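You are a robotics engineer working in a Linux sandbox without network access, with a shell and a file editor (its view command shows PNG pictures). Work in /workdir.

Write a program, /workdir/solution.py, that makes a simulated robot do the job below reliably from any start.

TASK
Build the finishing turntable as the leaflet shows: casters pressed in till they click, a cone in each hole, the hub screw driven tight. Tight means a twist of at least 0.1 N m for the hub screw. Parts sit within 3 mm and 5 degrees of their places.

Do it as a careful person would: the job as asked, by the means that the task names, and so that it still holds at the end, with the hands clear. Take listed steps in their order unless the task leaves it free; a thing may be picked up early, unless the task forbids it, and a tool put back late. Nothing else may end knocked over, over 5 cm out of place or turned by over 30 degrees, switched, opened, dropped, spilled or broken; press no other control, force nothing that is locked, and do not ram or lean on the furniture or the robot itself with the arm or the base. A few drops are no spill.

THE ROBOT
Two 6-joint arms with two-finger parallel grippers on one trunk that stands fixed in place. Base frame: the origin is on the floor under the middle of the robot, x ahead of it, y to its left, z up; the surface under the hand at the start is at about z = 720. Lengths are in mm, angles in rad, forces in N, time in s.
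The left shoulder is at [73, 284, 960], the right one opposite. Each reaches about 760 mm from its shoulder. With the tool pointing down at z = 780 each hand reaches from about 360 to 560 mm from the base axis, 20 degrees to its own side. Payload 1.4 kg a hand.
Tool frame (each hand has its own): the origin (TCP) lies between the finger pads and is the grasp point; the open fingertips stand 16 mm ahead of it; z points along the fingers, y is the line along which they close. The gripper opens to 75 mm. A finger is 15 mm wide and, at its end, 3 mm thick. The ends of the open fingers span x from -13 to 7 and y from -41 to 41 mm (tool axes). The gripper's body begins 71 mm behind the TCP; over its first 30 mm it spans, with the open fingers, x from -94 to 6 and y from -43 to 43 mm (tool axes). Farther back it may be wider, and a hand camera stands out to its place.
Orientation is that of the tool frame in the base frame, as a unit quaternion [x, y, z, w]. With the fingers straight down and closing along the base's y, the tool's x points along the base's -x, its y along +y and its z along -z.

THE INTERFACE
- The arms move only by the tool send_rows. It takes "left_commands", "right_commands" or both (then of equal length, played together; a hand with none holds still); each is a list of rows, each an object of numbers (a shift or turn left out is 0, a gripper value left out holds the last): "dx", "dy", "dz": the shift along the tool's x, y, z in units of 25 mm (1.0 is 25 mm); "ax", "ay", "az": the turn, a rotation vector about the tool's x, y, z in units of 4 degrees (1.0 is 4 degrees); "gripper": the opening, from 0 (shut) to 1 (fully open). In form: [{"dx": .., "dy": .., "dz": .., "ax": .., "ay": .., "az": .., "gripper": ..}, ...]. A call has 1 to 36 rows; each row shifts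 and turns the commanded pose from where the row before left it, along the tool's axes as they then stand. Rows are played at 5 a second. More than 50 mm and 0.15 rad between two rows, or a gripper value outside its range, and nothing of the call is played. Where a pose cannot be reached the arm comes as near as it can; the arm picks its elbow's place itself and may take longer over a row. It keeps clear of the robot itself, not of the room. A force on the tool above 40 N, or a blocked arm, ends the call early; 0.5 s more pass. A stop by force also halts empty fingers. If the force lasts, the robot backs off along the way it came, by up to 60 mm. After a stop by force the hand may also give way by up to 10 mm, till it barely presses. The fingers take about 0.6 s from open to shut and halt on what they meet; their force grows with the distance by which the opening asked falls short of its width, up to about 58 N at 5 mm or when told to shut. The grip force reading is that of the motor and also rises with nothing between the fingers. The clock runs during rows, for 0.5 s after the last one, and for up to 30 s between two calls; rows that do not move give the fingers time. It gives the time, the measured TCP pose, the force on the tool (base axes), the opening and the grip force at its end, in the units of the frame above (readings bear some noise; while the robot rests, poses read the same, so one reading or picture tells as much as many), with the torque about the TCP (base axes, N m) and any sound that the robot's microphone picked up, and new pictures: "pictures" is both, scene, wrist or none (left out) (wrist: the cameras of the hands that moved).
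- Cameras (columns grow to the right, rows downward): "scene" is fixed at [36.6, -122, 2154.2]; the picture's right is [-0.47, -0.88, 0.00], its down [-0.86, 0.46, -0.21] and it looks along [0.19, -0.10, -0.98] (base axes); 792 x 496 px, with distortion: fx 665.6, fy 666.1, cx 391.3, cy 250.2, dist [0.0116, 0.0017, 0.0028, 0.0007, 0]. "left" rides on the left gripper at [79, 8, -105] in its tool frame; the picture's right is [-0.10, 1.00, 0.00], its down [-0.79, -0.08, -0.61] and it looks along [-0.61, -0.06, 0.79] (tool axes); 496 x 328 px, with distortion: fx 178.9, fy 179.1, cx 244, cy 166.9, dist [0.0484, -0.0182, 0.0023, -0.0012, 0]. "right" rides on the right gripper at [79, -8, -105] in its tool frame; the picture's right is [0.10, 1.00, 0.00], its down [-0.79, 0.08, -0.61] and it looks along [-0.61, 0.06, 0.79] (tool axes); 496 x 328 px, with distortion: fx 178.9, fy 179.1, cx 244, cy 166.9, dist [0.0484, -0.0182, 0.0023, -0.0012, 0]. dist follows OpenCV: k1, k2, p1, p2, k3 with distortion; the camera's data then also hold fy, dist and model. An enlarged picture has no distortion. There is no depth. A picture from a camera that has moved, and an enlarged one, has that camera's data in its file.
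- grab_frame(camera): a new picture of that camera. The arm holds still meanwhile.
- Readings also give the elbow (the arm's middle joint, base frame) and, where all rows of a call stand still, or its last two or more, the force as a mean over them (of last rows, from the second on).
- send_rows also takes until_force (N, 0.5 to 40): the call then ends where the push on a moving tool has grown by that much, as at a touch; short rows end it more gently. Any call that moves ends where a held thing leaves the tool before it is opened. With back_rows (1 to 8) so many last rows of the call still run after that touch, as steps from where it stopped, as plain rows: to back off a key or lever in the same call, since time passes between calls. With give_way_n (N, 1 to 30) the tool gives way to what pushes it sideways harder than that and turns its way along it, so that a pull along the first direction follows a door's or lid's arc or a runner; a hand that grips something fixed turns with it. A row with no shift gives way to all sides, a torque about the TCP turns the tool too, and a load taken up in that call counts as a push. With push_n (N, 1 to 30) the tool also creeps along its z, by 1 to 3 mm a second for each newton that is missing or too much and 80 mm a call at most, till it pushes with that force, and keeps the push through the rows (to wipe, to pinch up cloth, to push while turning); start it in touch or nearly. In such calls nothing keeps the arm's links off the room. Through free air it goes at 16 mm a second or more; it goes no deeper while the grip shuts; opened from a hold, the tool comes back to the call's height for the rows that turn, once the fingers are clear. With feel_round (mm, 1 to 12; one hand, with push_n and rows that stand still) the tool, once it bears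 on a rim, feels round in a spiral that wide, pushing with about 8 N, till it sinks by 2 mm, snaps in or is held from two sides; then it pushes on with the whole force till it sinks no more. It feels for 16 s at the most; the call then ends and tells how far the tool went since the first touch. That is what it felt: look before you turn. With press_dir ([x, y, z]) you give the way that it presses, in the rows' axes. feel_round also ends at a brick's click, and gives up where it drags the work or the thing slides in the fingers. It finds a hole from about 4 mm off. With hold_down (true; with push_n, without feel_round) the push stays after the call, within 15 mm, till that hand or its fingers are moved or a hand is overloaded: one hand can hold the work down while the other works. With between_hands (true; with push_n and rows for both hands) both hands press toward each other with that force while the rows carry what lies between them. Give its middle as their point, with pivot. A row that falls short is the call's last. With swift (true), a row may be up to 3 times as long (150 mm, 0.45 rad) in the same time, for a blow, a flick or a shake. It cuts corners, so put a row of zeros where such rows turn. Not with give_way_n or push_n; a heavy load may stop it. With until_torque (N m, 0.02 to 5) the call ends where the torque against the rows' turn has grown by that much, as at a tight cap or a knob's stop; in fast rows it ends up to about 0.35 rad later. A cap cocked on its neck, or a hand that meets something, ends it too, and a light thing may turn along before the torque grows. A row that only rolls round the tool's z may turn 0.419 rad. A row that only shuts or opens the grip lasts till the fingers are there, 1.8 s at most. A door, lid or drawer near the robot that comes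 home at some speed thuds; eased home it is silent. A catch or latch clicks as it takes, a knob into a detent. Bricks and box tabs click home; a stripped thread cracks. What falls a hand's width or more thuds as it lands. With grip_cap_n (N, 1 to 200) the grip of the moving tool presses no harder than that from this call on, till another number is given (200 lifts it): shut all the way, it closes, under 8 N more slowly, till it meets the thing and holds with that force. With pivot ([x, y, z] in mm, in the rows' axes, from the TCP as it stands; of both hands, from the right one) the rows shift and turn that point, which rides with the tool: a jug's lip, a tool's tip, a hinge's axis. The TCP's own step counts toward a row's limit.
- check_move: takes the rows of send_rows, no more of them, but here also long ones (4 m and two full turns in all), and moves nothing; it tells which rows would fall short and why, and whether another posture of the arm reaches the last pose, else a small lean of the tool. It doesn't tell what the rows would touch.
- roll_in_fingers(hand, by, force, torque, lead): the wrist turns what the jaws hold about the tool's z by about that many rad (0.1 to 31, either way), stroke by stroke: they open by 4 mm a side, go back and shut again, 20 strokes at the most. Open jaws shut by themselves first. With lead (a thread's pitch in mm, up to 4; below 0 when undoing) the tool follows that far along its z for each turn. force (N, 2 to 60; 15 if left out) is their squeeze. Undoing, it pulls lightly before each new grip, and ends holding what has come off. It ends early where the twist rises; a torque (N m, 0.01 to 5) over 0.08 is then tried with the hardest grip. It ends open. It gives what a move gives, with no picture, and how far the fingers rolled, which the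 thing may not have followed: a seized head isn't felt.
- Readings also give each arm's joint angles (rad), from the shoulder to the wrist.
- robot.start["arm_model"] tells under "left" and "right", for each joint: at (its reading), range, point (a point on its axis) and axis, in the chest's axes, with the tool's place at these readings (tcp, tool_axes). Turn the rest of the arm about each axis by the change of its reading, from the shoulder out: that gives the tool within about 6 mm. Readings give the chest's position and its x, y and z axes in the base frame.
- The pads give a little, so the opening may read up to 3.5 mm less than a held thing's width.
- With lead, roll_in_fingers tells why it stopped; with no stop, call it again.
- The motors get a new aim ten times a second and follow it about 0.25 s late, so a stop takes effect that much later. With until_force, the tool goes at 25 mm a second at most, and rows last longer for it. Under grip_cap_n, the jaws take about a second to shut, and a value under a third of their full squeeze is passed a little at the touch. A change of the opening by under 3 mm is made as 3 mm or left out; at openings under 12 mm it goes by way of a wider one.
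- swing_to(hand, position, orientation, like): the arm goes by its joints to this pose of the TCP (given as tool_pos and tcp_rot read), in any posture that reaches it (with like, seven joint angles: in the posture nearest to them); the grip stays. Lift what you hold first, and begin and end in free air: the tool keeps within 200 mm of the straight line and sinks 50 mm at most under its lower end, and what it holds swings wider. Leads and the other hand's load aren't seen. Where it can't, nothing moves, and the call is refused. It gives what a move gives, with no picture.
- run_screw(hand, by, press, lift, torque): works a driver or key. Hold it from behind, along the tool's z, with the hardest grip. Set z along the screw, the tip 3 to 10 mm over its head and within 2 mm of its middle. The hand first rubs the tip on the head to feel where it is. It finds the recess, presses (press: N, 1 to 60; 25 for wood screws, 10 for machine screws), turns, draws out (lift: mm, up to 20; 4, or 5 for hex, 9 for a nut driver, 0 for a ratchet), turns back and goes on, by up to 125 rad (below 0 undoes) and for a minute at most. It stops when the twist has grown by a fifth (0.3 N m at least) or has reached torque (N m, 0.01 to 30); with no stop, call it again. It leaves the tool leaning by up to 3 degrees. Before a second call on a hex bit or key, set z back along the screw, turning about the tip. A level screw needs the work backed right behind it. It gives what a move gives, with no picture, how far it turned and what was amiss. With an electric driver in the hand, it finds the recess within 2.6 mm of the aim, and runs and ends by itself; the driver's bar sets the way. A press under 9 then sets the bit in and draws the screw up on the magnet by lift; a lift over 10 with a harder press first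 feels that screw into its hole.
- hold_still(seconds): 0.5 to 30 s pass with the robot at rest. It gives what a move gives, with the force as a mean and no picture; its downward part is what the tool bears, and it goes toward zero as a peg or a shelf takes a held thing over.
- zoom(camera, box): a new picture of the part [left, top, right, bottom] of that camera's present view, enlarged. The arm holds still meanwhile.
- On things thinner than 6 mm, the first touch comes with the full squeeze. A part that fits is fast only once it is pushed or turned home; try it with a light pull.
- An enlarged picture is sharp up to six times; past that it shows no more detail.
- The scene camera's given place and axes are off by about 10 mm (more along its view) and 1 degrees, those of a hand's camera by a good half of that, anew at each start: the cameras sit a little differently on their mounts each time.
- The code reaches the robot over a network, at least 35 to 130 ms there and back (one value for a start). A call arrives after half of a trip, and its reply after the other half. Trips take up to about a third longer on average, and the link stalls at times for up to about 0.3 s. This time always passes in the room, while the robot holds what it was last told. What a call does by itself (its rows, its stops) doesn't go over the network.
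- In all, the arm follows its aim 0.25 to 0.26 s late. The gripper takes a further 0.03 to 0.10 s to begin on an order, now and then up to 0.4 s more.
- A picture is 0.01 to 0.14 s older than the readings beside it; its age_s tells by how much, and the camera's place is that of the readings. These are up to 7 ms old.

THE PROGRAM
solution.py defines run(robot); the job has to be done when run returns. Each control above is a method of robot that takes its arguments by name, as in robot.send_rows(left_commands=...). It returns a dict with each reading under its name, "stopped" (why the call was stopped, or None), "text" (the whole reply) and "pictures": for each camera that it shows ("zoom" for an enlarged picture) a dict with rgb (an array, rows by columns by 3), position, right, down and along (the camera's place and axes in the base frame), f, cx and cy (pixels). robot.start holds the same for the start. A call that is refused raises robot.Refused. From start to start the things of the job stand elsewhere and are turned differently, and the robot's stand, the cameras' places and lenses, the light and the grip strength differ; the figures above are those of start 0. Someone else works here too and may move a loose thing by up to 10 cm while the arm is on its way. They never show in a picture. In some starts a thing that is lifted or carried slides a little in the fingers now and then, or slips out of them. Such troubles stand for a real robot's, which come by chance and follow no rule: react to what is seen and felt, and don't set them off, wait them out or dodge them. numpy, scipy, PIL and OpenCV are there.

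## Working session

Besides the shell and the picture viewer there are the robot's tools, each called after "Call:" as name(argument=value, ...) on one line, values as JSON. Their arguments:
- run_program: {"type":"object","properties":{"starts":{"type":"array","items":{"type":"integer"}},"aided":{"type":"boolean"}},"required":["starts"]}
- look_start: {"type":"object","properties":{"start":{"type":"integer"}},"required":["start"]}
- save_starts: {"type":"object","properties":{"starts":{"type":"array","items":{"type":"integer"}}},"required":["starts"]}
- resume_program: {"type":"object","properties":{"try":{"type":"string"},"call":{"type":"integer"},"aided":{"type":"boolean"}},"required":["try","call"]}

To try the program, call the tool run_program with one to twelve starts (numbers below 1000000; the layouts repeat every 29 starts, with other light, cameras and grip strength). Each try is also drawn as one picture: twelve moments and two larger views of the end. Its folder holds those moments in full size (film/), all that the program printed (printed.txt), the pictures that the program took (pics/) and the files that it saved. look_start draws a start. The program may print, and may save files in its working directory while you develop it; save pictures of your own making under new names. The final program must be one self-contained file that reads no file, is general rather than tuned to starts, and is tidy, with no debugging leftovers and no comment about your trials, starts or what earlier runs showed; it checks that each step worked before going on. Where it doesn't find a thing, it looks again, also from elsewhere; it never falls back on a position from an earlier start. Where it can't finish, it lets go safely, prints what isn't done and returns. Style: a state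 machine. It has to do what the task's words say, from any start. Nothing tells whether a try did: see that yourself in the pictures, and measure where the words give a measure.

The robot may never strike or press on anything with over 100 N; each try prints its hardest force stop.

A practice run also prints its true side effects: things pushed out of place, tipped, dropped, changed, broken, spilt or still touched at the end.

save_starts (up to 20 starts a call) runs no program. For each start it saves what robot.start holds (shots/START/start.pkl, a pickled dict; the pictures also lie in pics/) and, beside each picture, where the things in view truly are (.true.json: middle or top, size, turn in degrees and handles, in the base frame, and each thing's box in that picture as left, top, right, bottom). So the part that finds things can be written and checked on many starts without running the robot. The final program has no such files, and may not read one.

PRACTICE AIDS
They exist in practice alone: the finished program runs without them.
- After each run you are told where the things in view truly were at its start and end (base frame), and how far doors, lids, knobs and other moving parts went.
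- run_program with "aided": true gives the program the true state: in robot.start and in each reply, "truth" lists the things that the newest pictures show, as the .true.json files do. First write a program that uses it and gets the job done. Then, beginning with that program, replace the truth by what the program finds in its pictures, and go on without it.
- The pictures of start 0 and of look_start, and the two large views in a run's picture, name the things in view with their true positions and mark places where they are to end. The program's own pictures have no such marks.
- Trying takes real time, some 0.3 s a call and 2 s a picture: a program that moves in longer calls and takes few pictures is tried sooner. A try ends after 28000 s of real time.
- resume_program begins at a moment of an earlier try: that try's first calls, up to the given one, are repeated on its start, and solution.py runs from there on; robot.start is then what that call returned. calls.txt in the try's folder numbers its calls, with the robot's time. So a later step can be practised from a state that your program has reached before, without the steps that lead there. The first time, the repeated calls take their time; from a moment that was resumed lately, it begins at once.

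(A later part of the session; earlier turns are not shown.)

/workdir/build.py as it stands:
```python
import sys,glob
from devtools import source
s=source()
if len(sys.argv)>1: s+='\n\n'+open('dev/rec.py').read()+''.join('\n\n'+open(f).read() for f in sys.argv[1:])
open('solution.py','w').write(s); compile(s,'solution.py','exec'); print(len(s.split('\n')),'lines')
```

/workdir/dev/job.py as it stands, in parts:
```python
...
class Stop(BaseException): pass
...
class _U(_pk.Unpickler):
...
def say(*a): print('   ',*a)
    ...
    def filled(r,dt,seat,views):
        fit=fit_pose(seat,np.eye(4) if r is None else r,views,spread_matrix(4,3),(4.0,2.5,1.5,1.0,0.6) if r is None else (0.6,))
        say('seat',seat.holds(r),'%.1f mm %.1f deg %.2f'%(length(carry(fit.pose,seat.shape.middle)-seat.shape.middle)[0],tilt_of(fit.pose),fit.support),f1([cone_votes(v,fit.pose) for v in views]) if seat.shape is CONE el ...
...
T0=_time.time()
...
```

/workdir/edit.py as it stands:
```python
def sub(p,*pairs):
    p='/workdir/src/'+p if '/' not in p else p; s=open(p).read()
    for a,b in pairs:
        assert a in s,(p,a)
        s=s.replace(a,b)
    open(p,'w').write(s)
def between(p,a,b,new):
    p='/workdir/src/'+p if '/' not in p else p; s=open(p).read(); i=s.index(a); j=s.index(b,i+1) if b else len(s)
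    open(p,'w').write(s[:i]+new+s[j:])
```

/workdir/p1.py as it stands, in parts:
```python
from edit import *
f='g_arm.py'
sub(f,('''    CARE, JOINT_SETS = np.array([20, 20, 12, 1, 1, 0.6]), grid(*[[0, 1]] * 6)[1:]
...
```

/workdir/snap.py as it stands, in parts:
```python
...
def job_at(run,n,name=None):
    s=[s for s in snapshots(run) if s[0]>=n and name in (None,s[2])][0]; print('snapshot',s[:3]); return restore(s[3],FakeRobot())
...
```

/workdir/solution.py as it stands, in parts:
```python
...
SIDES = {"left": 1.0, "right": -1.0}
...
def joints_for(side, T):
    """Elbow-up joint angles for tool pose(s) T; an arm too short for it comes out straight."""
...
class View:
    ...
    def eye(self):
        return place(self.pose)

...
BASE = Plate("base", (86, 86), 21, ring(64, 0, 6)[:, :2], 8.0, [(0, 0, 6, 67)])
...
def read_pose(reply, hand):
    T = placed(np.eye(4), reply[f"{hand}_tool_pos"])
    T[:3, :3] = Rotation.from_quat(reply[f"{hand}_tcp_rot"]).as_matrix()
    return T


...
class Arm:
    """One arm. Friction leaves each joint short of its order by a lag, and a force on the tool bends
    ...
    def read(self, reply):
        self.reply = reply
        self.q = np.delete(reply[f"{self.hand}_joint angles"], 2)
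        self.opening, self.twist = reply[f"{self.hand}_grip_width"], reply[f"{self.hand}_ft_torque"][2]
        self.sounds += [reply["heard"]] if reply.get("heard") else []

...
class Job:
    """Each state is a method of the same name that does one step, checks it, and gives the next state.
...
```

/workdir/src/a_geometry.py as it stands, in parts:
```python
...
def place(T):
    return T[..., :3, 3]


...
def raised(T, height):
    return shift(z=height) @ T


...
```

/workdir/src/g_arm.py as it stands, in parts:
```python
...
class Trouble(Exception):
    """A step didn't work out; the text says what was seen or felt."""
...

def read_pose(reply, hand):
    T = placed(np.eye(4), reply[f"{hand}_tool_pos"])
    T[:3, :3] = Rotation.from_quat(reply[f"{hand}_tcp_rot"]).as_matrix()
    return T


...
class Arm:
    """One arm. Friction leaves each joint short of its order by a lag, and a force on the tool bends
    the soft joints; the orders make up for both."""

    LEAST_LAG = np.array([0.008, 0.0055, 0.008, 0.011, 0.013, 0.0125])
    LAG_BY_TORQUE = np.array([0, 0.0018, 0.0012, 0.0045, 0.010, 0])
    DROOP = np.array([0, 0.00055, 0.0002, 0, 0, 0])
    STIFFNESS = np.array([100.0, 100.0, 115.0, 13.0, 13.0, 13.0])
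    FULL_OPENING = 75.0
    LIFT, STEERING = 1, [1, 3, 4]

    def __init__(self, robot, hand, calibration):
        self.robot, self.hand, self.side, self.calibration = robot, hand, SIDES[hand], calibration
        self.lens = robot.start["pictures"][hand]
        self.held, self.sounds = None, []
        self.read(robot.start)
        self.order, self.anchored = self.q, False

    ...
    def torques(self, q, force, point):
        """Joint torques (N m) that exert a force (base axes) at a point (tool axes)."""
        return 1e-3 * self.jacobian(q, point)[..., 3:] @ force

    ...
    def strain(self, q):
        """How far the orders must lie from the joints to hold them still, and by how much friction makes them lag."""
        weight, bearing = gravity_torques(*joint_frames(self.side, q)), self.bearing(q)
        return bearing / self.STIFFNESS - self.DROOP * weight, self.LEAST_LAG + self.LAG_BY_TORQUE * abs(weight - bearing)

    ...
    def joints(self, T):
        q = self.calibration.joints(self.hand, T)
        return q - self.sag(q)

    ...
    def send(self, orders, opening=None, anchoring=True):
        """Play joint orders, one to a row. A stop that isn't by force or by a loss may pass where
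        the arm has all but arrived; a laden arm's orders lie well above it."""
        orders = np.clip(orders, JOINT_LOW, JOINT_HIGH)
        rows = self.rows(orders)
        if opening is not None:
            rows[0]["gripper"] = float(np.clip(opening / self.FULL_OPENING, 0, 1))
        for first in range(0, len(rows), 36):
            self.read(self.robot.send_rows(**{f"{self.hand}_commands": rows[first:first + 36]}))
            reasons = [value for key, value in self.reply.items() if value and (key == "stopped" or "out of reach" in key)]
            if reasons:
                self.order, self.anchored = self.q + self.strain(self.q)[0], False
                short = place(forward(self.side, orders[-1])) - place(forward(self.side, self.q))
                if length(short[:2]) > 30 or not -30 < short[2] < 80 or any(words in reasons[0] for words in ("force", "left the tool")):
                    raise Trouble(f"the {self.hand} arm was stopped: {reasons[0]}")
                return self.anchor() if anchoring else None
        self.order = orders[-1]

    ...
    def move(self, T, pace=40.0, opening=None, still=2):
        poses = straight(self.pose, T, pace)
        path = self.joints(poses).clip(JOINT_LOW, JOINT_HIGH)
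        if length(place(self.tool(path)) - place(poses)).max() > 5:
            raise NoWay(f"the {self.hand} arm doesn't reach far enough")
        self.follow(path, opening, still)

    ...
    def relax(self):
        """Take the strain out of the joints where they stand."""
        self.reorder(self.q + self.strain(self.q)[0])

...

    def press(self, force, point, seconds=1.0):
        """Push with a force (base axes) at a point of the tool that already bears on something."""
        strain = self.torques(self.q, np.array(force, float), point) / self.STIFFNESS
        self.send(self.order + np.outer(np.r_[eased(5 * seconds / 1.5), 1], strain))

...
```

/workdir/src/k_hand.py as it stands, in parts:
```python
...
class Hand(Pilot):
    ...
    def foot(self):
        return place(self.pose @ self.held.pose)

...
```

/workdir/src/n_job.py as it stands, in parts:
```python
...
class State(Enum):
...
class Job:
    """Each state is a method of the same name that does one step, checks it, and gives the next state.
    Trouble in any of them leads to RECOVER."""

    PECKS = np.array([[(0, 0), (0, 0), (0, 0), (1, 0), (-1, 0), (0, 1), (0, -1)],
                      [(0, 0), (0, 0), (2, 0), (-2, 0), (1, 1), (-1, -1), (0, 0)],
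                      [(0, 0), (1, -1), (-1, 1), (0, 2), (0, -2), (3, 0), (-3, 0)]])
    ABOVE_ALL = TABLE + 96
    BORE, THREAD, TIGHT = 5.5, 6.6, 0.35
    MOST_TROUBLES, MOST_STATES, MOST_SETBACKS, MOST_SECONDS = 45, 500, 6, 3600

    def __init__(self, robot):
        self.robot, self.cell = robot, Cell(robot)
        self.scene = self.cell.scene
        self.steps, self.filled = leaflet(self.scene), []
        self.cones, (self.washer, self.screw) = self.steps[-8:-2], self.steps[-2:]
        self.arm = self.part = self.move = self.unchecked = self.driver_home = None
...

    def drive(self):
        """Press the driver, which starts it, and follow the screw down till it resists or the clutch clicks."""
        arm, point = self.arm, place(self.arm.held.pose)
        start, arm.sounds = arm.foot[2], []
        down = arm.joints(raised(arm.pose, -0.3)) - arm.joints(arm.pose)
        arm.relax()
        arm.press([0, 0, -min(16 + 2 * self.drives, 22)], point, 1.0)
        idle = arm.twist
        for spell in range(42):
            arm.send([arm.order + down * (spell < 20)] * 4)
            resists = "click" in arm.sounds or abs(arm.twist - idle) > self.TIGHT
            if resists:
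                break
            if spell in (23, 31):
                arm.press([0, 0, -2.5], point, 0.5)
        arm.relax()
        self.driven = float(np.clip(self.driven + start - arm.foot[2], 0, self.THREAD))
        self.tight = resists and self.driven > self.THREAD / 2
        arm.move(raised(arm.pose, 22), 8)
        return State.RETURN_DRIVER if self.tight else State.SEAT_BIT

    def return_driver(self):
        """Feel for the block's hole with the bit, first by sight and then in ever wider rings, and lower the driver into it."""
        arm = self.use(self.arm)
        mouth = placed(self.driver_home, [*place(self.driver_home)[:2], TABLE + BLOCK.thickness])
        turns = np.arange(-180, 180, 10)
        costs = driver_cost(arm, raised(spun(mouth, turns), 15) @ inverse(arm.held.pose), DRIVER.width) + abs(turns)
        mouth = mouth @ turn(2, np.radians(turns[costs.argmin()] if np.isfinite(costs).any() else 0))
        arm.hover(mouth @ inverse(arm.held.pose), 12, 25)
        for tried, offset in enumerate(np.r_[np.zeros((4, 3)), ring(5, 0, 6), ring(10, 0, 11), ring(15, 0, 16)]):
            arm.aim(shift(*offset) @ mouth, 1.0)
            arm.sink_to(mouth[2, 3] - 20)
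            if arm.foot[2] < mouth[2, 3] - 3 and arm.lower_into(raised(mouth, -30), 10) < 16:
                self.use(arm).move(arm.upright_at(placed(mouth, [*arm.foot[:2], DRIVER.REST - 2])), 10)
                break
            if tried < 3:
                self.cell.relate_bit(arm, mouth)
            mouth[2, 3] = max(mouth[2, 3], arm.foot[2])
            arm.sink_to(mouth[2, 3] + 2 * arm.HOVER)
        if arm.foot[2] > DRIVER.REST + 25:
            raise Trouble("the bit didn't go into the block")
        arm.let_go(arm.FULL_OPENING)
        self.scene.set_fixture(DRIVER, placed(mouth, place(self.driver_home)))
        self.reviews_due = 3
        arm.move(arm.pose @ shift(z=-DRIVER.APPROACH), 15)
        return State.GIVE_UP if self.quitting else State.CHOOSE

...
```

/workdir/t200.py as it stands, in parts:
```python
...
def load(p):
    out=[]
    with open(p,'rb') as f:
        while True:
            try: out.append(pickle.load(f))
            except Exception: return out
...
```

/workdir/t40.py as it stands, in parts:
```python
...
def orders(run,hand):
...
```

```bash
cd /workdir && cat > t201.py <<'E'
import pickle,glob,sys,re,numpy as np,importlib.util
from scipy.spatial.transform import Rotation as R
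s=importlib.util.spec_from_file_location('s','solution.py'); m=importlib.util.module_from_spec(s); s.loader.exec_module(m)
np.set_printoptions(precision=2,suppress=True,linewidth=200)
def calls(p):
    with open(p,'rb') as f:
        n=-1
        while True:
            try: c=pickle.load(f)
            except Exception: return
            if isinstance(c[2],str): continue
            n+=1; yield n,c
for d in sorted(glob.glob('runs/036_start*')+glob.glob('runs/037_start*')+glob.glob('runs/040_start*')):
    st=[(int(x.group(1)),x.group(2)) for x in re.finditer(r'^#(\d+) \S+ \S+ (\S+)',open(d+'/out.txt').read(),re.M)]
    spans=[(a[0],b[0]) for a,b in zip(st,st[1:]) if a[1]=='DRIVE']
    if not spans: continue
    C={n:c for n,c in calls(d+'/log.pkl') if any(a<=n<=b for a,b in spans)}
    for a,b in spans:
        cmd=None; out=[]
        for n in range(a+1,b+1):
            name,k,r=C[n]
            if name=='swing_to':
                if cmd is not None: break
                h=k['hand']; cmd=np.eye(4); cmd[:3,3]=k['position']; cmd[:3,:3]=R.from_quat(k['orientation']).as_matrix(); continue
            if cmd is None or name!='send_rows': continue
            for w in k[h+'_commands']:
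                S=np.eye(4); S[:3,3]=25*np.array([w['dx'],w['dy'],w['dz']]); S[:3,:3]=R.from_rotvec(np.radians(4*np.array([w['ax'],w['ay'],w['az']]))).as_matrix(); cmd=cmd@S
            T=m.read_pose(r,h); sd=m.SIDES[h]
            dq=m.joints_for(sd,cmd)-np.delete(r[h+'_joint angles'],2)
            out.append((np.linalg.norm(cmd[:3,3]-T[:3,3]),np.linalg.norm(R.from_matrix(cmd[:3,:3]@T[:3,:3].T).as_rotvec()),r[h+'_contact_force'][2],T[2,3],dq,r['stopped'],r.get('heard')))
        if not out: continue
        o=out[0]; l=out[-1]; g=max(x[0] for x in out)
        print(d[5:],len(out),'gap %.0f max %.0f rot %.2f/%.2f F %.1f..%.1f dz %.1f %.1f'%(o[0],g,o[1],max(x[1] for x in out),o[2],l[2],out[min(3,len(out)-1)][3]-o[3],l[3]-o[3]),l[4],(l[5] or '')[:40],o[6] or '',l[6] or '')
E
time python t201.py
```

```text
036_start58 21 gap 33 max 34 rot 0.13/0.13 F 5.7..6.5 dz -1.5 -6.5 [-0.    0.01  0.04  0.08  0.05 -0.  ]   
036_start61 18 gap 77 max 77 rot 0.25/0.25 F 4.2..6.4 dz -1.2 -7.0 [-0.    0.05  0.04  0.15  0.03  0.01]   
036_start66 4 gap 72 max 73 rot 0.22/0.22 F 7.4..0.1 dz -0.3 -0.3 [ 0.    0.05  0.03  0.13  0.   -0.  ] stopped in row 4 (right hand): the arm w  
036_start66 9 gap 67 max 67 rot 0.21/0.21 F 5.4..7.6 dz -1.3 -4.5 [0.   0.05 0.03 0.13 0.02 0.01]   
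036_start69 17 gap 84 max 84 rot 0.27/0.27 F 4.0..6.9 dz -1.4 -7.4 [0.   0.05 0.05 0.16 0.02 0.02]   
036_start70 21 gap 65 max 65 rot 0.23/0.23 F 5.4..5.6 dz -1.7 -7.6 [0.   0.03 0.05 0.14 0.01 0.01]   
036_start71 19 gap 70 max 70 rot 0.23/0.23 F 4.1..6.0 dz -1.4 -6.9 [0.   0.05 0.04 0.14 0.   0.01]   
036_start73 17 gap 68 max 68 rot 0.22/0.22 F 3.8..5.3 dz -1.4 -6.7 [-0.    0.04  0.05  0.12  0.01  0.01]   
036_start77 19 gap 64 max 64 rot 0.21/0.21 F 2.9..6.2 dz -1.4 -7.4 [ 0.    0.04  0.04  0.12 -0.01  0.  ]   
036_start79 16 gap 69 max 69 rot 0.23/0.23 F 4.5..5.9 dz -1.5 -6.8 [0.   0.03 0.05 0.14 0.02 0.01]   
037_start1016 19 gap 62 max 62 rot 0.21/0.21 F 4.3..6.5 dz -1.5 -7.0 [-0.    0.03  0.04  0.13  0.01  0.02]   
037_start1019 20 gap 74 max 75 rot 0.25/0.25 F 5.1..7.0 dz -2.1 -7.5 [0.   0.04 0.04 0.16 0.02 0.03]   
037_start1020 20 gap 75 max 75 rot 0.24/0.24 F 4.3..5.3 dz -0.9 -7.4 [-0.    0.04  0.05  0.14  0.01  0.01]   
037_start1029 15 gap 74 max 74 rot 0.25/0.25 F 5.0..6.7 dz -1.6 -6.5 [0.   0.04 0.05 0.15 0.02 0.04]   click
037_start1031 21 gap 78 max 79 rot 0.25/0.25 F 5.0..6.3 dz -0.3 -7.5 [0.   0.05 0.04 0.16 0.03 0.02]   click
037_start1032 18 gap 55 max 55 rot 0.19/0.19 F 4.6..6.8 dz -2.3 -7.0 [0.   0.03 0.04 0.11 0.01 0.02]   
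037_start1033 18 gap 72 max 72 rot 0.24/0.24 F 3.7..5.7 dz -0.9 -5.8 [0.   0.04 0.04 0.15 0.02 0.01]   
037_start1038 18 gap 64 max 64 rot 0.23/0.23 F 3.8..7.6 dz -1.3 -6.7 [-0.    0.03  0.04  0.14  0.02  0.02]   
037_start1039 19 gap 75 max 76 rot 0.26/0.26 F 4.1..5.0 dz -1.1 -7.4 [0.   0.04 0.05 0.16 0.01 0.01]   
037_start1041 23 gap 77 max 78 rot 0.24/0.24 F 5.0..6.0 dz -0.4 -7.7 [0.   0.05 0.04 0.15 0.02 0.03]   click
037_start1043 15 gap 74 max 74 rot 0.25/0.25 F 4.6..5.6 dz -1.9 -7.7 [0.   0.04 0.04 0.16 0.02 0.01]   
040_start102 1 gap 86 max 86 rot 0.27/0.27 F -1.3..-1.3 dz 0.0 0.0 [-0.    0.05  0.04  0.18 -0.    0.01] stopped in row 6 (right hand): the arm w  
040_start102 3 gap 73 max 78 rot 0.25/0.26 F 6.1..5.8 dz -0.3 -0.3 [ 0.01  0.05  0.04  0.16 -0.05  0.  ]   
040_start102 2 gap 73 max 73 rot 0.25/0.25 F 5.7..8.6 dz -0.9 -0.9 [-0.    0.05  0.04  0.15  0.01 -0.01]   
040_start92 1 gap 81 max 81 rot 0.25/0.25 F -0.8..-0.8 dz 0.0 0.0 [-0.    0.06  0.04  0.16  0.01 -0.  ] stopped in row 6 (right hand): the arm w  
040_start99 18 gap 66 max 66 rot 0.23/0.23 F 4.6..6.0 dz -1.9 -6.8 [-0.    0.03  0.05  0.15  0.01  0.01]   
real	0m3.088s
user	0m2.072s
sys	0m0.946s
```

```bash
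cd /workdir && sed -i 's/precision=2/precision=3/; s/,l\[4\],(l/,np.max([x[4] for x in out],0)[1:4],(l/' t201.py && python t201.py | cut -c1-130; stat -c '%y %n' runs/041_start*/printed.txt runs/037_start*/out.txt | cut -c12-19,36- | sort; grep -rn "press(\[0, 0, -" bak dev t*.py 2>/dev/null | grep -v "0, -5\]\|0, -8\]\|-force\|-2.5\]" | cut -c1-150 | head; grep -ln "press(" runs/0[0-2]*/solution.py | sed 's/_start.*//' | uniq | while read r; do echo $r $(grep -h "press(" $(ls $r*/solution.py | head -1) | grep -v "def \|, *-[58]\]\|-force" | tr -s ' ' | cut -c1-70); done
```

```text
036_start58 21 gap 33 max 34 rot 0.13/0.13 F 5.7..6.5 dz -1.5 -6.5 [0.019 0.038 0.083]   
036_start61 18 gap 77 max 77 rot 0.25/0.25 F 4.2..6.4 dz -1.2 -7.0 [0.051 0.042 0.157]   
036_start66 4 gap 72 max 73 rot 0.22/0.22 F 7.4..0.1 dz -0.3 -0.3 [0.055 0.035 0.134] stopped in row 4 (right hand): the arm w  
036_start66 9 gap 67 max 67 rot 0.21/0.21 F 5.4..7.6 dz -1.3 -4.5 [0.055 0.031 0.132]   
036_start69 17 gap 84 max 84 rot 0.27/0.27 F 4.0..6.9 dz -1.4 -7.4 [0.056 0.045 0.172]   
036_start70 21 gap 65 max 65 rot 0.23/0.23 F 5.4..5.6 dz -1.7 -7.6 [0.04  0.049 0.153]   
036_start71 19 gap 70 max 70 rot 0.23/0.23 F 4.1..6.0 dz -1.4 -6.9 [0.05  0.04  0.141]   
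036_start73 17 gap 68 max 68 rot 0.22/0.22 F 3.8..5.3 dz -1.4 -6.7 [0.049 0.047 0.134]   
036_start77 19 gap 64 max 64 rot 0.21/0.21 F 2.9..6.2 dz -1.4 -7.4 [0.048 0.04  0.126]   
036_start79 16 gap 69 max 69 rot 0.23/0.23 F 4.5..5.9 dz -1.5 -6.8 [0.045 0.045 0.152]   
037_start1016 19 gap 62 max 62 rot 0.21/0.21 F 4.3..6.5 dz -1.5 -7.0 [0.037 0.045 0.14 ]   
037_start1019 20 gap 74 max 75 rot 0.25/0.25 F 5.1..7.0 dz -2.1 -7.5 [0.048 0.045 0.167]   
037_start1020 20 gap 75 max 75 rot 0.24/0.24 F 4.3..5.3 dz -0.9 -7.4 [0.051 0.047 0.148]   
037_start1029 15 gap 74 max 74 rot 0.25/0.25 F 5.0..6.7 dz -1.6 -6.5 [0.048 0.047 0.16 ]   click
037_start1031 21 gap 78 max 79 rot 0.25/0.25 F 5.0..6.3 dz -0.3 -7.5 [0.052 0.042 0.165]   click
037_start1032 18 gap 55 max 55 rot 0.19/0.19 F 4.6..6.8 dz -2.3 -7.0 [0.032 0.044 0.124]   
037_start1033 18 gap 72 max 72 rot 0.24/0.24 F 3.7..5.7 dz -0.9 -5.8 [0.046 0.043 0.158]   
037_start1038 18 gap 64 max 64 rot 0.23/0.23 F 3.8..7.6 dz -1.3 -6.7 [0.038 0.043 0.15 ]   
037_start1039 19 gap 75 max 76 rot 0.26/0.26 F 4.1..5.0 dz -1.1 -7.4 [0.047 0.051 0.17 ]   
037_start1041 23 gap 77 max 78 rot 0.24/0.24 F 5.0..6.0 dz -0.4 -7.7 [0.055 0.045 0.152]   click
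037_start1043 15 gap 74 max 74 rot 0.25/0.25 F 4.6..5.6 dz -1.9 -7.7 [0.045 0.045 0.17 ]   
040_start102 1 gap 86 max 86 rot 0.27/0.27 F -1.3..-1.3 dz 0.0 0.0 [0.052 0.041 0.179] stopped in row 6 (right hand): the arm w  
040_start102 3 gap 73 max 78 rot 0.25/0.26 F 6.1..5.8 dz -0.3 -0.3 [0.05  0.04  0.157]   
040_start102 2 gap 73 max 73 rot 0.25/0.25 F 5.7..8.6 dz -0.9 -0.9 [0.05  0.04  0.151]   
040_start92 1 gap 81 max 81 rot 0.25/0.25 F -0.8..-0.8 dz 0.0 0.0 [0.056 0.04  0.158] stopped in row 6 (right hand): the arm w  
040_start99 18 gap 66 max 66 rot 0.23/0.23 F 4.6..6.0 dz -1.9 -6.8 [0.038 0.048 0.155]   
15:29:47 runs/037_start1042/out.txt
15:41:15 runs/037_start1039/out.txt
15:44:30 runs/037_start1043/out.txt
15:44:49 runs/037_start1033/out.txt
15:46:55 runs/037_start1038/out.txt
15:48:46 runs/037_start1032/out.txt
15:48:53 runs/037_start1020/out.txt
15:49:30 runs/037_start1041/out.txt
15:49:43 runs/037_start1029/out.txt
15:50:25 runs/037_start1016/out.txt
15:53:08 runs/037_start1019/out.txt
15:54:52 runs/037_start1031/out.txt
19:07:49 runs/041_start2013/printed.txt
19:08:55 runs/041_start2015/printed.txt
19:10:05 runs/041_start2007/printed.txt
19:14:58 runs/041_start2011/printed.txt
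19:19:22 runs/041_start2001/printed.txt
19:20:16 runs/041_start2005/printed.txt
19:22:58 runs/041_start2003/printed.txt
19:28:01 runs/041_start2019/printed.txt
19:30:06 runs/041_start2023/printed.txt
19:35:38 runs/041_start2021/printed.txt
19:38:19 runs/041_start2009/printed.txt
19:48:56 runs/041_start2017/printed.txt
bak/src_030/n_job.py:470:        arm.press([0, 0, -15], point, 1.0)
bak/src_038/n_job.py:562:        arm.press([0, 0, -15], point, 1.0)
bak/src_036b/n_job.py:554:        arm.press([0, 0, -15], point, 1.0)
bak/src_030b/n_job.py:470:        arm.press([0, 0, -15], point, 1.0)
bak/src_0630/k_hand.py:187:        self.press([0, 0, -4], place(self.held.pose), 0.5)
bak/src_0630/n_job.py:272:                    arm.press([0, 0, -6], arm.FINGERTIPS, 0.5)
bak/src_0630/n_job.py:383:        arm.press([0, 0, -15], point, 1.0)
bak/src_040/n_job.py:573:        arm.press([0, 0, -15], point, 1.0)
bak/src_037/n_job.py:560:        arm.press([0, 0, -15], point, 1.0)
bak/src_034/n_job.py:555:        arm.press([0, 0, -15], point, 1.0)
runs/015
runs/016
runs/017
runs/018 if k<4: a.press([0,0,-7],(0,0,16),.5)
runs/019 a.move(raised(T,entry-2.5),3,still=1); d=a.foot-place(seat); f1=F(a); if k<4: a.press([0,0,-7],(0,0,16),.5)
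runs/020 a.move(raised(T,entry-2.5),3,still=1); d=a.foot-place(seat); f1=F(a); if k<4: a.press([0,0,-7],(0,0,16),.5)
runs/021
runs/022 a.move(raised(T,entry-2.5),3,still=1); d=a.foot-place(seat); f1=F(a); if k<4: a.press([0,0,-7],(0,0,16),.5)
runs/023 a.move(raised(T,entry-2.5),3,still=1); d=a.foot-place(seat); f1=F(a); if k<4: a.press([0,0,-7],(0,0,16),.5)
runs/024 a.press([0,0,-3],pt,.5); print('press',3*k+3,a.foot-place(top),F(a),a
runs/025 a.press([0,0,-3],pt,.5); print('press',3*k+3,a.foot-place(top),F(a),a
runs/026 for k in range(3): a.press([0,0,-4],pt,.5); look('p%d'%k)
runs/027 a.press([0,0,-12],pt,1); look('p0') a.press([0,0,-3],pt,.5); look('p%d'%k); a.rest(6); look('r%d'%k)
runs/028 a.press([0,0,-15],pt,1); look('p0'); dq=a.joints(raised(a.pose,-.5))-
runs/029 self.press([0, 0, -4], place(self.held.pose), 0.5) arm.press([0, 0, -6], arm.FINGERTIPS, 0.5) arm.press([0, 0, -15], point, 1.0) arm.press([0, 0, -2.5], point, 0.5) with open('states.pkl','ab') as f: _pk.dump((job.robot.n,job.robot.t, u=_U(_io.BytesIO(_zl.decompress(blob))); u.robot=robot; job=u.load();
```

```bash
cd /workdir && grep -h "^press\|^p[0-9]\|^r[0-9]" runs/025_start*/out.txt runs/027_start*/out.txt | cut -c1-170 | head -40; for b in 029 030 031 032 033 034 035 036 037 038 039 040; do n=$(ls -d runs/${b}_start* | wc -l); s=$(stat -c %Y runs/${b}_start*/solution.py | sort -n | head -1); e=$(stat -c %Y runs/${b}_start*/out.txt | sort -n | sed -n '1p;$p' | tr '\n' ' '); c=$(tail -qn1 runs/${b}_start*/calls.txt | awk '{s+=$1; if($1>m)m=$1} END{print s,m}'); set -- $e; echo $b n=$n first $(( ($1-s)/60 )) last $(( ($2-s)/60 )) calls $c; done
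```

```text
press 3 [ 1.72  1.64 -1.95] [-0. -1.  2.] [-0.05, 0.14, 0.06] [] 954.5
press 6 [ 0.31 -0.03 -4.51] [-0. -2.  4.] [-0.06, 0.13, 0.03] [] 956.0
press 9 [ 1.21  0.5  -5.9 ] [ 1. -2.  3.] [-0.03, -0.28, 0.05] [] 957.5
029 n=4 first 14 last 222 calls 12353 5513
030 n=11 first 25 last 54 calls 10577 1242
031 n=11 first 24 last 68 calls 11791 1702
032 n=1 first 0 last 0 calls 19 19
033 n=12 first 39 last 63 calls 12422 1266
034 n=1 first 37 last 37 calls 991 991
035 n=12 first 27 last 63 calls 13616 1467
036 n=12 first 47 last 70 calls 13766 1454
037 n=12 first 24 last 49 calls 10806 1055
038 n=8 first 7 last 9 calls 697 95
039 n=8 first 9 last 19 calls 1603 389
040 n=12 first 27 last 79 calls 12013 1860
```

```bash
cd /workdir && python - <<'E'
from edit import *
sub('g_arm.py',
('''def read_pose(reply, hand):''','''class Blocked(Trouble):
    """The robot ended a move because the joints stood too far short of their orders."""


def read_pose(reply, hand):'''),
('''                    raise Trouble(f"the {self.hand} arm was stopped: {reasons[0]}")''',
 '''                    raise (Blocked if "blocked" in reasons[0] else Trouble)(f"the {self.hand} arm was stopped: {reasons[0]}")'''),
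('''    FULL_OPENING = 75.0
''','''    MOST_STRAIN = np.array([0.047, 0.047, 0.06, 0.155, 0.155, 0.155])
    FULL_OPENING = 75.0
'''),
('''    def press(self, force''','''    def firmest_push(self, point):
        """The hardest downward push (N) at a point of the tool that the robot won't take for a blockage."""
        each = self.torques(self.q, [0, 0, -1.0], point) / self.STIFFNESS
        return ((self.MOST_STRAIN - np.sign(each) * self.strain(self.q)[0]) / np.maximum(abs(each), 1e-6)).min()

    def press(self, force'''))
between('n_job.py','    def drive(self):','    def return_driver(self):','''    def drive(self):
        """Run the screw in. A blockage only ends the push; the bit stays in the recess for the next one."""
        arm, resists = self.arm, False
        start, arm.sounds = arm.foot[2], []
        for eased_by in (0, 1, 2, 2, 1, 0, 0, 0):
            try:
                resists = self.push_driver(eased_by)
                break
            except Blocked:
                print("the arm let up on the driver")
        arm.relax()
        self.driven = float(np.clip(self.driven + start - arm.foot[2], 0, self.THREAD))
        self.tight = resists and self.driven > self.THREAD / 2
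        arm.move(raised(arm.pose, 22), 8)
        return State.RETURN_DRIVER if self.tight else State.SEAT_BIT

    def push_driver(self, eased_by):
        """Press the driver, which starts it, and follow the screw down; tells whether it resisted or the clutch clicked."""
        arm, point = self.arm, place(self.arm.held.pose)
        down = arm.joints(raised(arm.pose, -0.3)) - arm.joints(arm.pose)
        arm.relax()
        arm.press([0, 0, eased_by - min(self.PUSH, arm.firmest_push(point))], point, 1.0)
        idle = arm.twist
        for spell in range(42):
            arm.send([arm.order + down * (spell < 20)] * 4)
            if "click" in arm.sounds or abs(arm.twist - idle) > self.TIGHT:
                return True
            if spell in (23, 31):
                arm.press([0, 0, -2.5], point, 0.5)
        return False

''')
sub('n_job.py',("BORE, THREAD, TIGHT = 5.5, 6.6, 0.35","BORE, THREAD, TIGHT, PUSH = 5.5, 6.6, 0.35, 15.0"))
E
python lint.py | grep -i "undefined\|unknown"; sed -n 80,150p dev/job.py | cut -c1-200; cat dev/drop.py | head -20 | cut -c1-160
cat > t202.py <<'E'
from snap import *
import re
for run in ['036_start66','040_start92','037_start1041','037_start1032','036_start69','036_start58']:
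    ns=[int(x) for x in re.findall(r'^#(\d+) \S+ \S+ DRIVE',open(f'runs/{run}/out.txt').read(),re.M)]
    j=job_at(run,ns[0]); j=j[0] if isinstance(j,tuple) else j
    a=j.arm; p=place(a.held.pose); F=a.firmest_push(p)
    print(run,round(F,1),np.round(a.strain(a.q)[0]+a.torques(a.q,[0,0,-15.],p)/a.STIFFNESS,3))
E
timeout 40 python t202.py
```

```text
unknown attrs ['Refused', 'send_rows', 'start', 'swing_to', 'zoom']
        say('plan %.0fs'%dt,m and f"{m.arm.hand} cost {m.cost:.1f} {'seat' if m.seat else 'TABLE'}{f0(place(m.setting@m.grasp))} t{tilt_of(m.setting@m.grasp):.0f} slant {180-tilt_of(m.taking):.0f}/{18
    around(_G,'plan_move',pm)
    around(Cell,'relate_bit',lambda r,dt,c,a,m:say('bit on block, miss',f1(a.foot-place(m)),'#%d'%robot.n))
    around(_G,'find_green_body',lambda r,dt,*b:say('green',r and (f0(r[0]),'%.0f'%r[1])))
    around(_G,'fit_lying_driver',lambda r,dt,*b:say('lying %.2f'%r.support,f0(place(r.pose)),f0(carry(r.pose,DRIVER.BODY.mean(0)[None])),'t%.0f'%tilt_of(r.pose),f1(r.pose[2,:3]),'%.0fs'%dt))
    around(_G,'pin',lambda r,dt,*b:say('pin %.2f'%r))
    around(_G,'find_bit',lambda r,dt,v,g,s:say('bit %.2f'%r[1],'vs guess',f1(place(r[0])-place(g)),'miss',f1(place(r[0])-place(S['job'].screw_top)),'tilt %.1f'%tilt_of(r[0])))
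    around(Hand,'grip',lambda r,dt,a,p:say('grip',a.opening))
    around(Calibration,'find_fingers',lambda r,dt,c,h,v:say('fingers',h,r))
    read=Arm.read
    def rd(a,reply):
        if reply.get('heard') and reply is not getattr(a,'reply',None): say('HEARD',reply['heard'],'#%d'%robot.n)
        read(a,reply)
    Arm.read=rd
    step=Job.step
    def st(job,state):
        S['state']=state.name; S['job']=job
        if job.cell.survey is None: snapshot(job,state)
        print(f'#{robot.n} {robot.t:.0f}s cpu{_time.process_time():.0f} {state.name}',job.free[0].shape.name if job.free else '',len(job.free))
        age=(_time.time()-T0)/60
        alive=[d for d in _os.listdir('..') if d[:3]==_os.path.basename(_os.getcwd())[:3] and _os.path.exists(f'../{d}/out.txt') and not _os.path.exists(f'../{d}/done')]
        if STOP(job,state) or age>CAP or (age>SOFT and len(alive)<=FEW) or job.troubles>TROUBLES and not job.quitting:
            print('STOPPED age %.0f'%age); raise Stop()
        return step(job,state)
    Job.step=st
    for name in [s.name.lower() for s in State if s is not State.DONE]:
        def wrap(f):
            def g(job):
                try: return f(job)
                except Exception as e:
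                    if not isinstance(e,Trouble): _tb.print_exc(file=_sys.stdout)
                    raise
            return g
        setattr(Job,name,wrap(getattr(Job,name)))
    return S
def verdict(robot):
    robot.grab_frame(camera='scene'); T=robot.truth or []
    get=lambda n:[t for t in T if t['name']==n]
    for n in NAMES:
        print('END',n,' '.join(f"{f0(t['centre'])}t{t['tilt']}" for t in get(n)))
    print('END',[(t['name'][-5:],t['centre'],t.get('tilt',t.get('now'))) for t in T if 'screwdriver' in t['name']])
STOP,CAP,SOFT,FEW,TROUBLES=(lambda job,state:False),78,66,1,30
T0=_time.time()
def PREPARE(job,robot,S): pass
def go(robot):
    S=instrument(robot)
    try:
        if robot.start['time_s']>0:
            run=open('/workdir/resume.txt').read().split()[0]; t=robot.start['time_s']
            n,t0,name,blob=min(snapshots(run),key=lambda s:abs(s[1]-t)+1e-9*s[0]); print('resumed',n,t0,t,name)
            job=restore(blob,robot); robot.n,robot.t=n,t; PREPARE(job,robot,S)
            job.state=State[name]; job.run()
        else:
            job=Job(robot); PREPARE(job,robot,S); job.run()
    except Stop: pass
    finally:
        print('END t %.0f calls %d cpu %.0f mem %d'%(robot.t,robot.n,_time.process_time(),_res.getrusage(0).ru_maxrss/1024))
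        print('END wall %.0f min'%((_time.time()-T0)/60)); open('done','w')
        if robot.truth: verdict(robot)
# ---- dev: let go of held things on purpose, to practise the recovery
def dropper(job,robot,S,plan):
    send=Recorder.__getattr__(robot,'send_rows'); rng=np.random.default_rng(int(_os.getcwd().split('start')[-1].split('_')[0])+7)
    plan=plan(rng); print('DROPS',plan)
    def mine(**k):
        (key,rows),=k.items(); arm=job.cell.arms[key[:-9]]
        name=arm.held and arm.held.shape.name
        if name in plan and len(rows)>=8 and 'dx' in rows[0] and S['state'] not in ('DRIVE','RECOVER','GIVE_UP') and sum(abs(r.get(c,0)) for r in rows for c in 
            plan[name][0]-=1
            if plan[name][0]<0:
                plan[name].pop(0)
                if not plan[name]: del plan[name]
                n=int(rng.integers(6,len(rows)+1)); send(**{key:rows[:n]})
                send(**{key:[{'gripper':min(1,(arm.opening+10)/75)},{'dx':0},{'dx':0},{'dx':0}]})
                r=send(**{key:[{'gripper':0},{'dx':0},{'dx':0},{'dx':0}]})
                print('INJECTED',name,S['state'],'row',n,'of',len(rows),f0(r[arm.hand+'_tool_pos']),'w',r[arm.hand+'_grip_width'],r.get('heard'))
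                return dict(r,stopped='the held thing left the tool')
        return send(**k)
    robot.send_rows=mine
snapshot (1006, 1628.3, 'DRIVE')
036_start66 13.3 [ 0.    0.06  0.04  0.13  0.   -0.  ]
snapshot (1668, 2540.8, 'DRIVE')
040_start92 13.1 [ 0.    0.06  0.04  0.15  0.01 -0.01]
snapshot (921, 1521.2, 'DRIVE')
037_start1041 13.5 [ 0.    0.06  0.04  0.15 -0.    0.  ]
snapshot (896, 1389.0, 'DRIVE')
037_start1032 17.1 [ 0.    0.04  0.04  0.13 -0.01  0.01]
snapshot (1099, 1842.8, 'DRIVE')
036_start69 12.9 [ 0.    0.06  0.04  0.17 -0.   -0.  ]
snapshot (929, 1556.4, 'DRIVE')
036_start58 23.8 [ 0.    0.02  0.03  0.08  0.05 -0.01]
```

```bash
cd /workdir && python build.py && cp solution.py bak/solution_042_tidy.py && cp -r src bak/src_042 && grep -n "^BASE" src/*.py | cut -c1-200 && cat > dev/short.py <<'E'
# ---- dev: a shortened build (three casters, no cones) to try the driving; ends by itself after CAP minutes
CAP,SOFT=35,35
def PREPARE(job,robot,S):
    choose=Job.choose
    def ch(j):
        for seat in j.steps[1:6:2]+(j.cones if j.cell.platter_is_mounted and j.steps[7] in j.filled else []):
            if seat not in j.filled: j.filled.append(seat)
        j.reviews_due=0
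        return choose(j)
    Job.choose=ch
    read=Arm.read
    def rd(a,reply):
        if _time.time()-T0>CAP*60+30: print('STOPPED by the clock'); raise Stop()
        read(a,reply)
    Arm.read=rd
    push=Job.push_driver
    def pd(j,e):
        z,n=j.arm.foot[2],robot.n
        try:
            r=push(j,e); say('pushed',r); return r
        finally: say('push firmest %.1f eased %d sunk %.1f calls %d'%(j.arm.firmest_push(place(j.arm.held.pose)),e,z-j.arm.foot[2],robot.n-n),'twist',j.arm.twist)
    Job.push_driver=pd
E
python build.py dev/job.py dev/short.py && python -c "
import importlib.util
s=importlib.util.spec_from_file_location('s','solution.py'); m=importlib.util.module_from_spec(s); s.loader.exec_module(m); print(m.BASE.holes, m.CAP)"
```

```text
3293 lines
src/d_shapes.py:275:BASE = Plate("base", (86, 86), 21, ring(64, 0, 6)[:, :2], 8.0, [(0, 0, 6, 67)])
3490 lines
[[ 64.     0.  ]
 [ 32.    55.43]
 [-32.    55.43]
 [-64.     0.  ]
 [-32.   -55.43]
 [ 32.   -55.43]] 35
```

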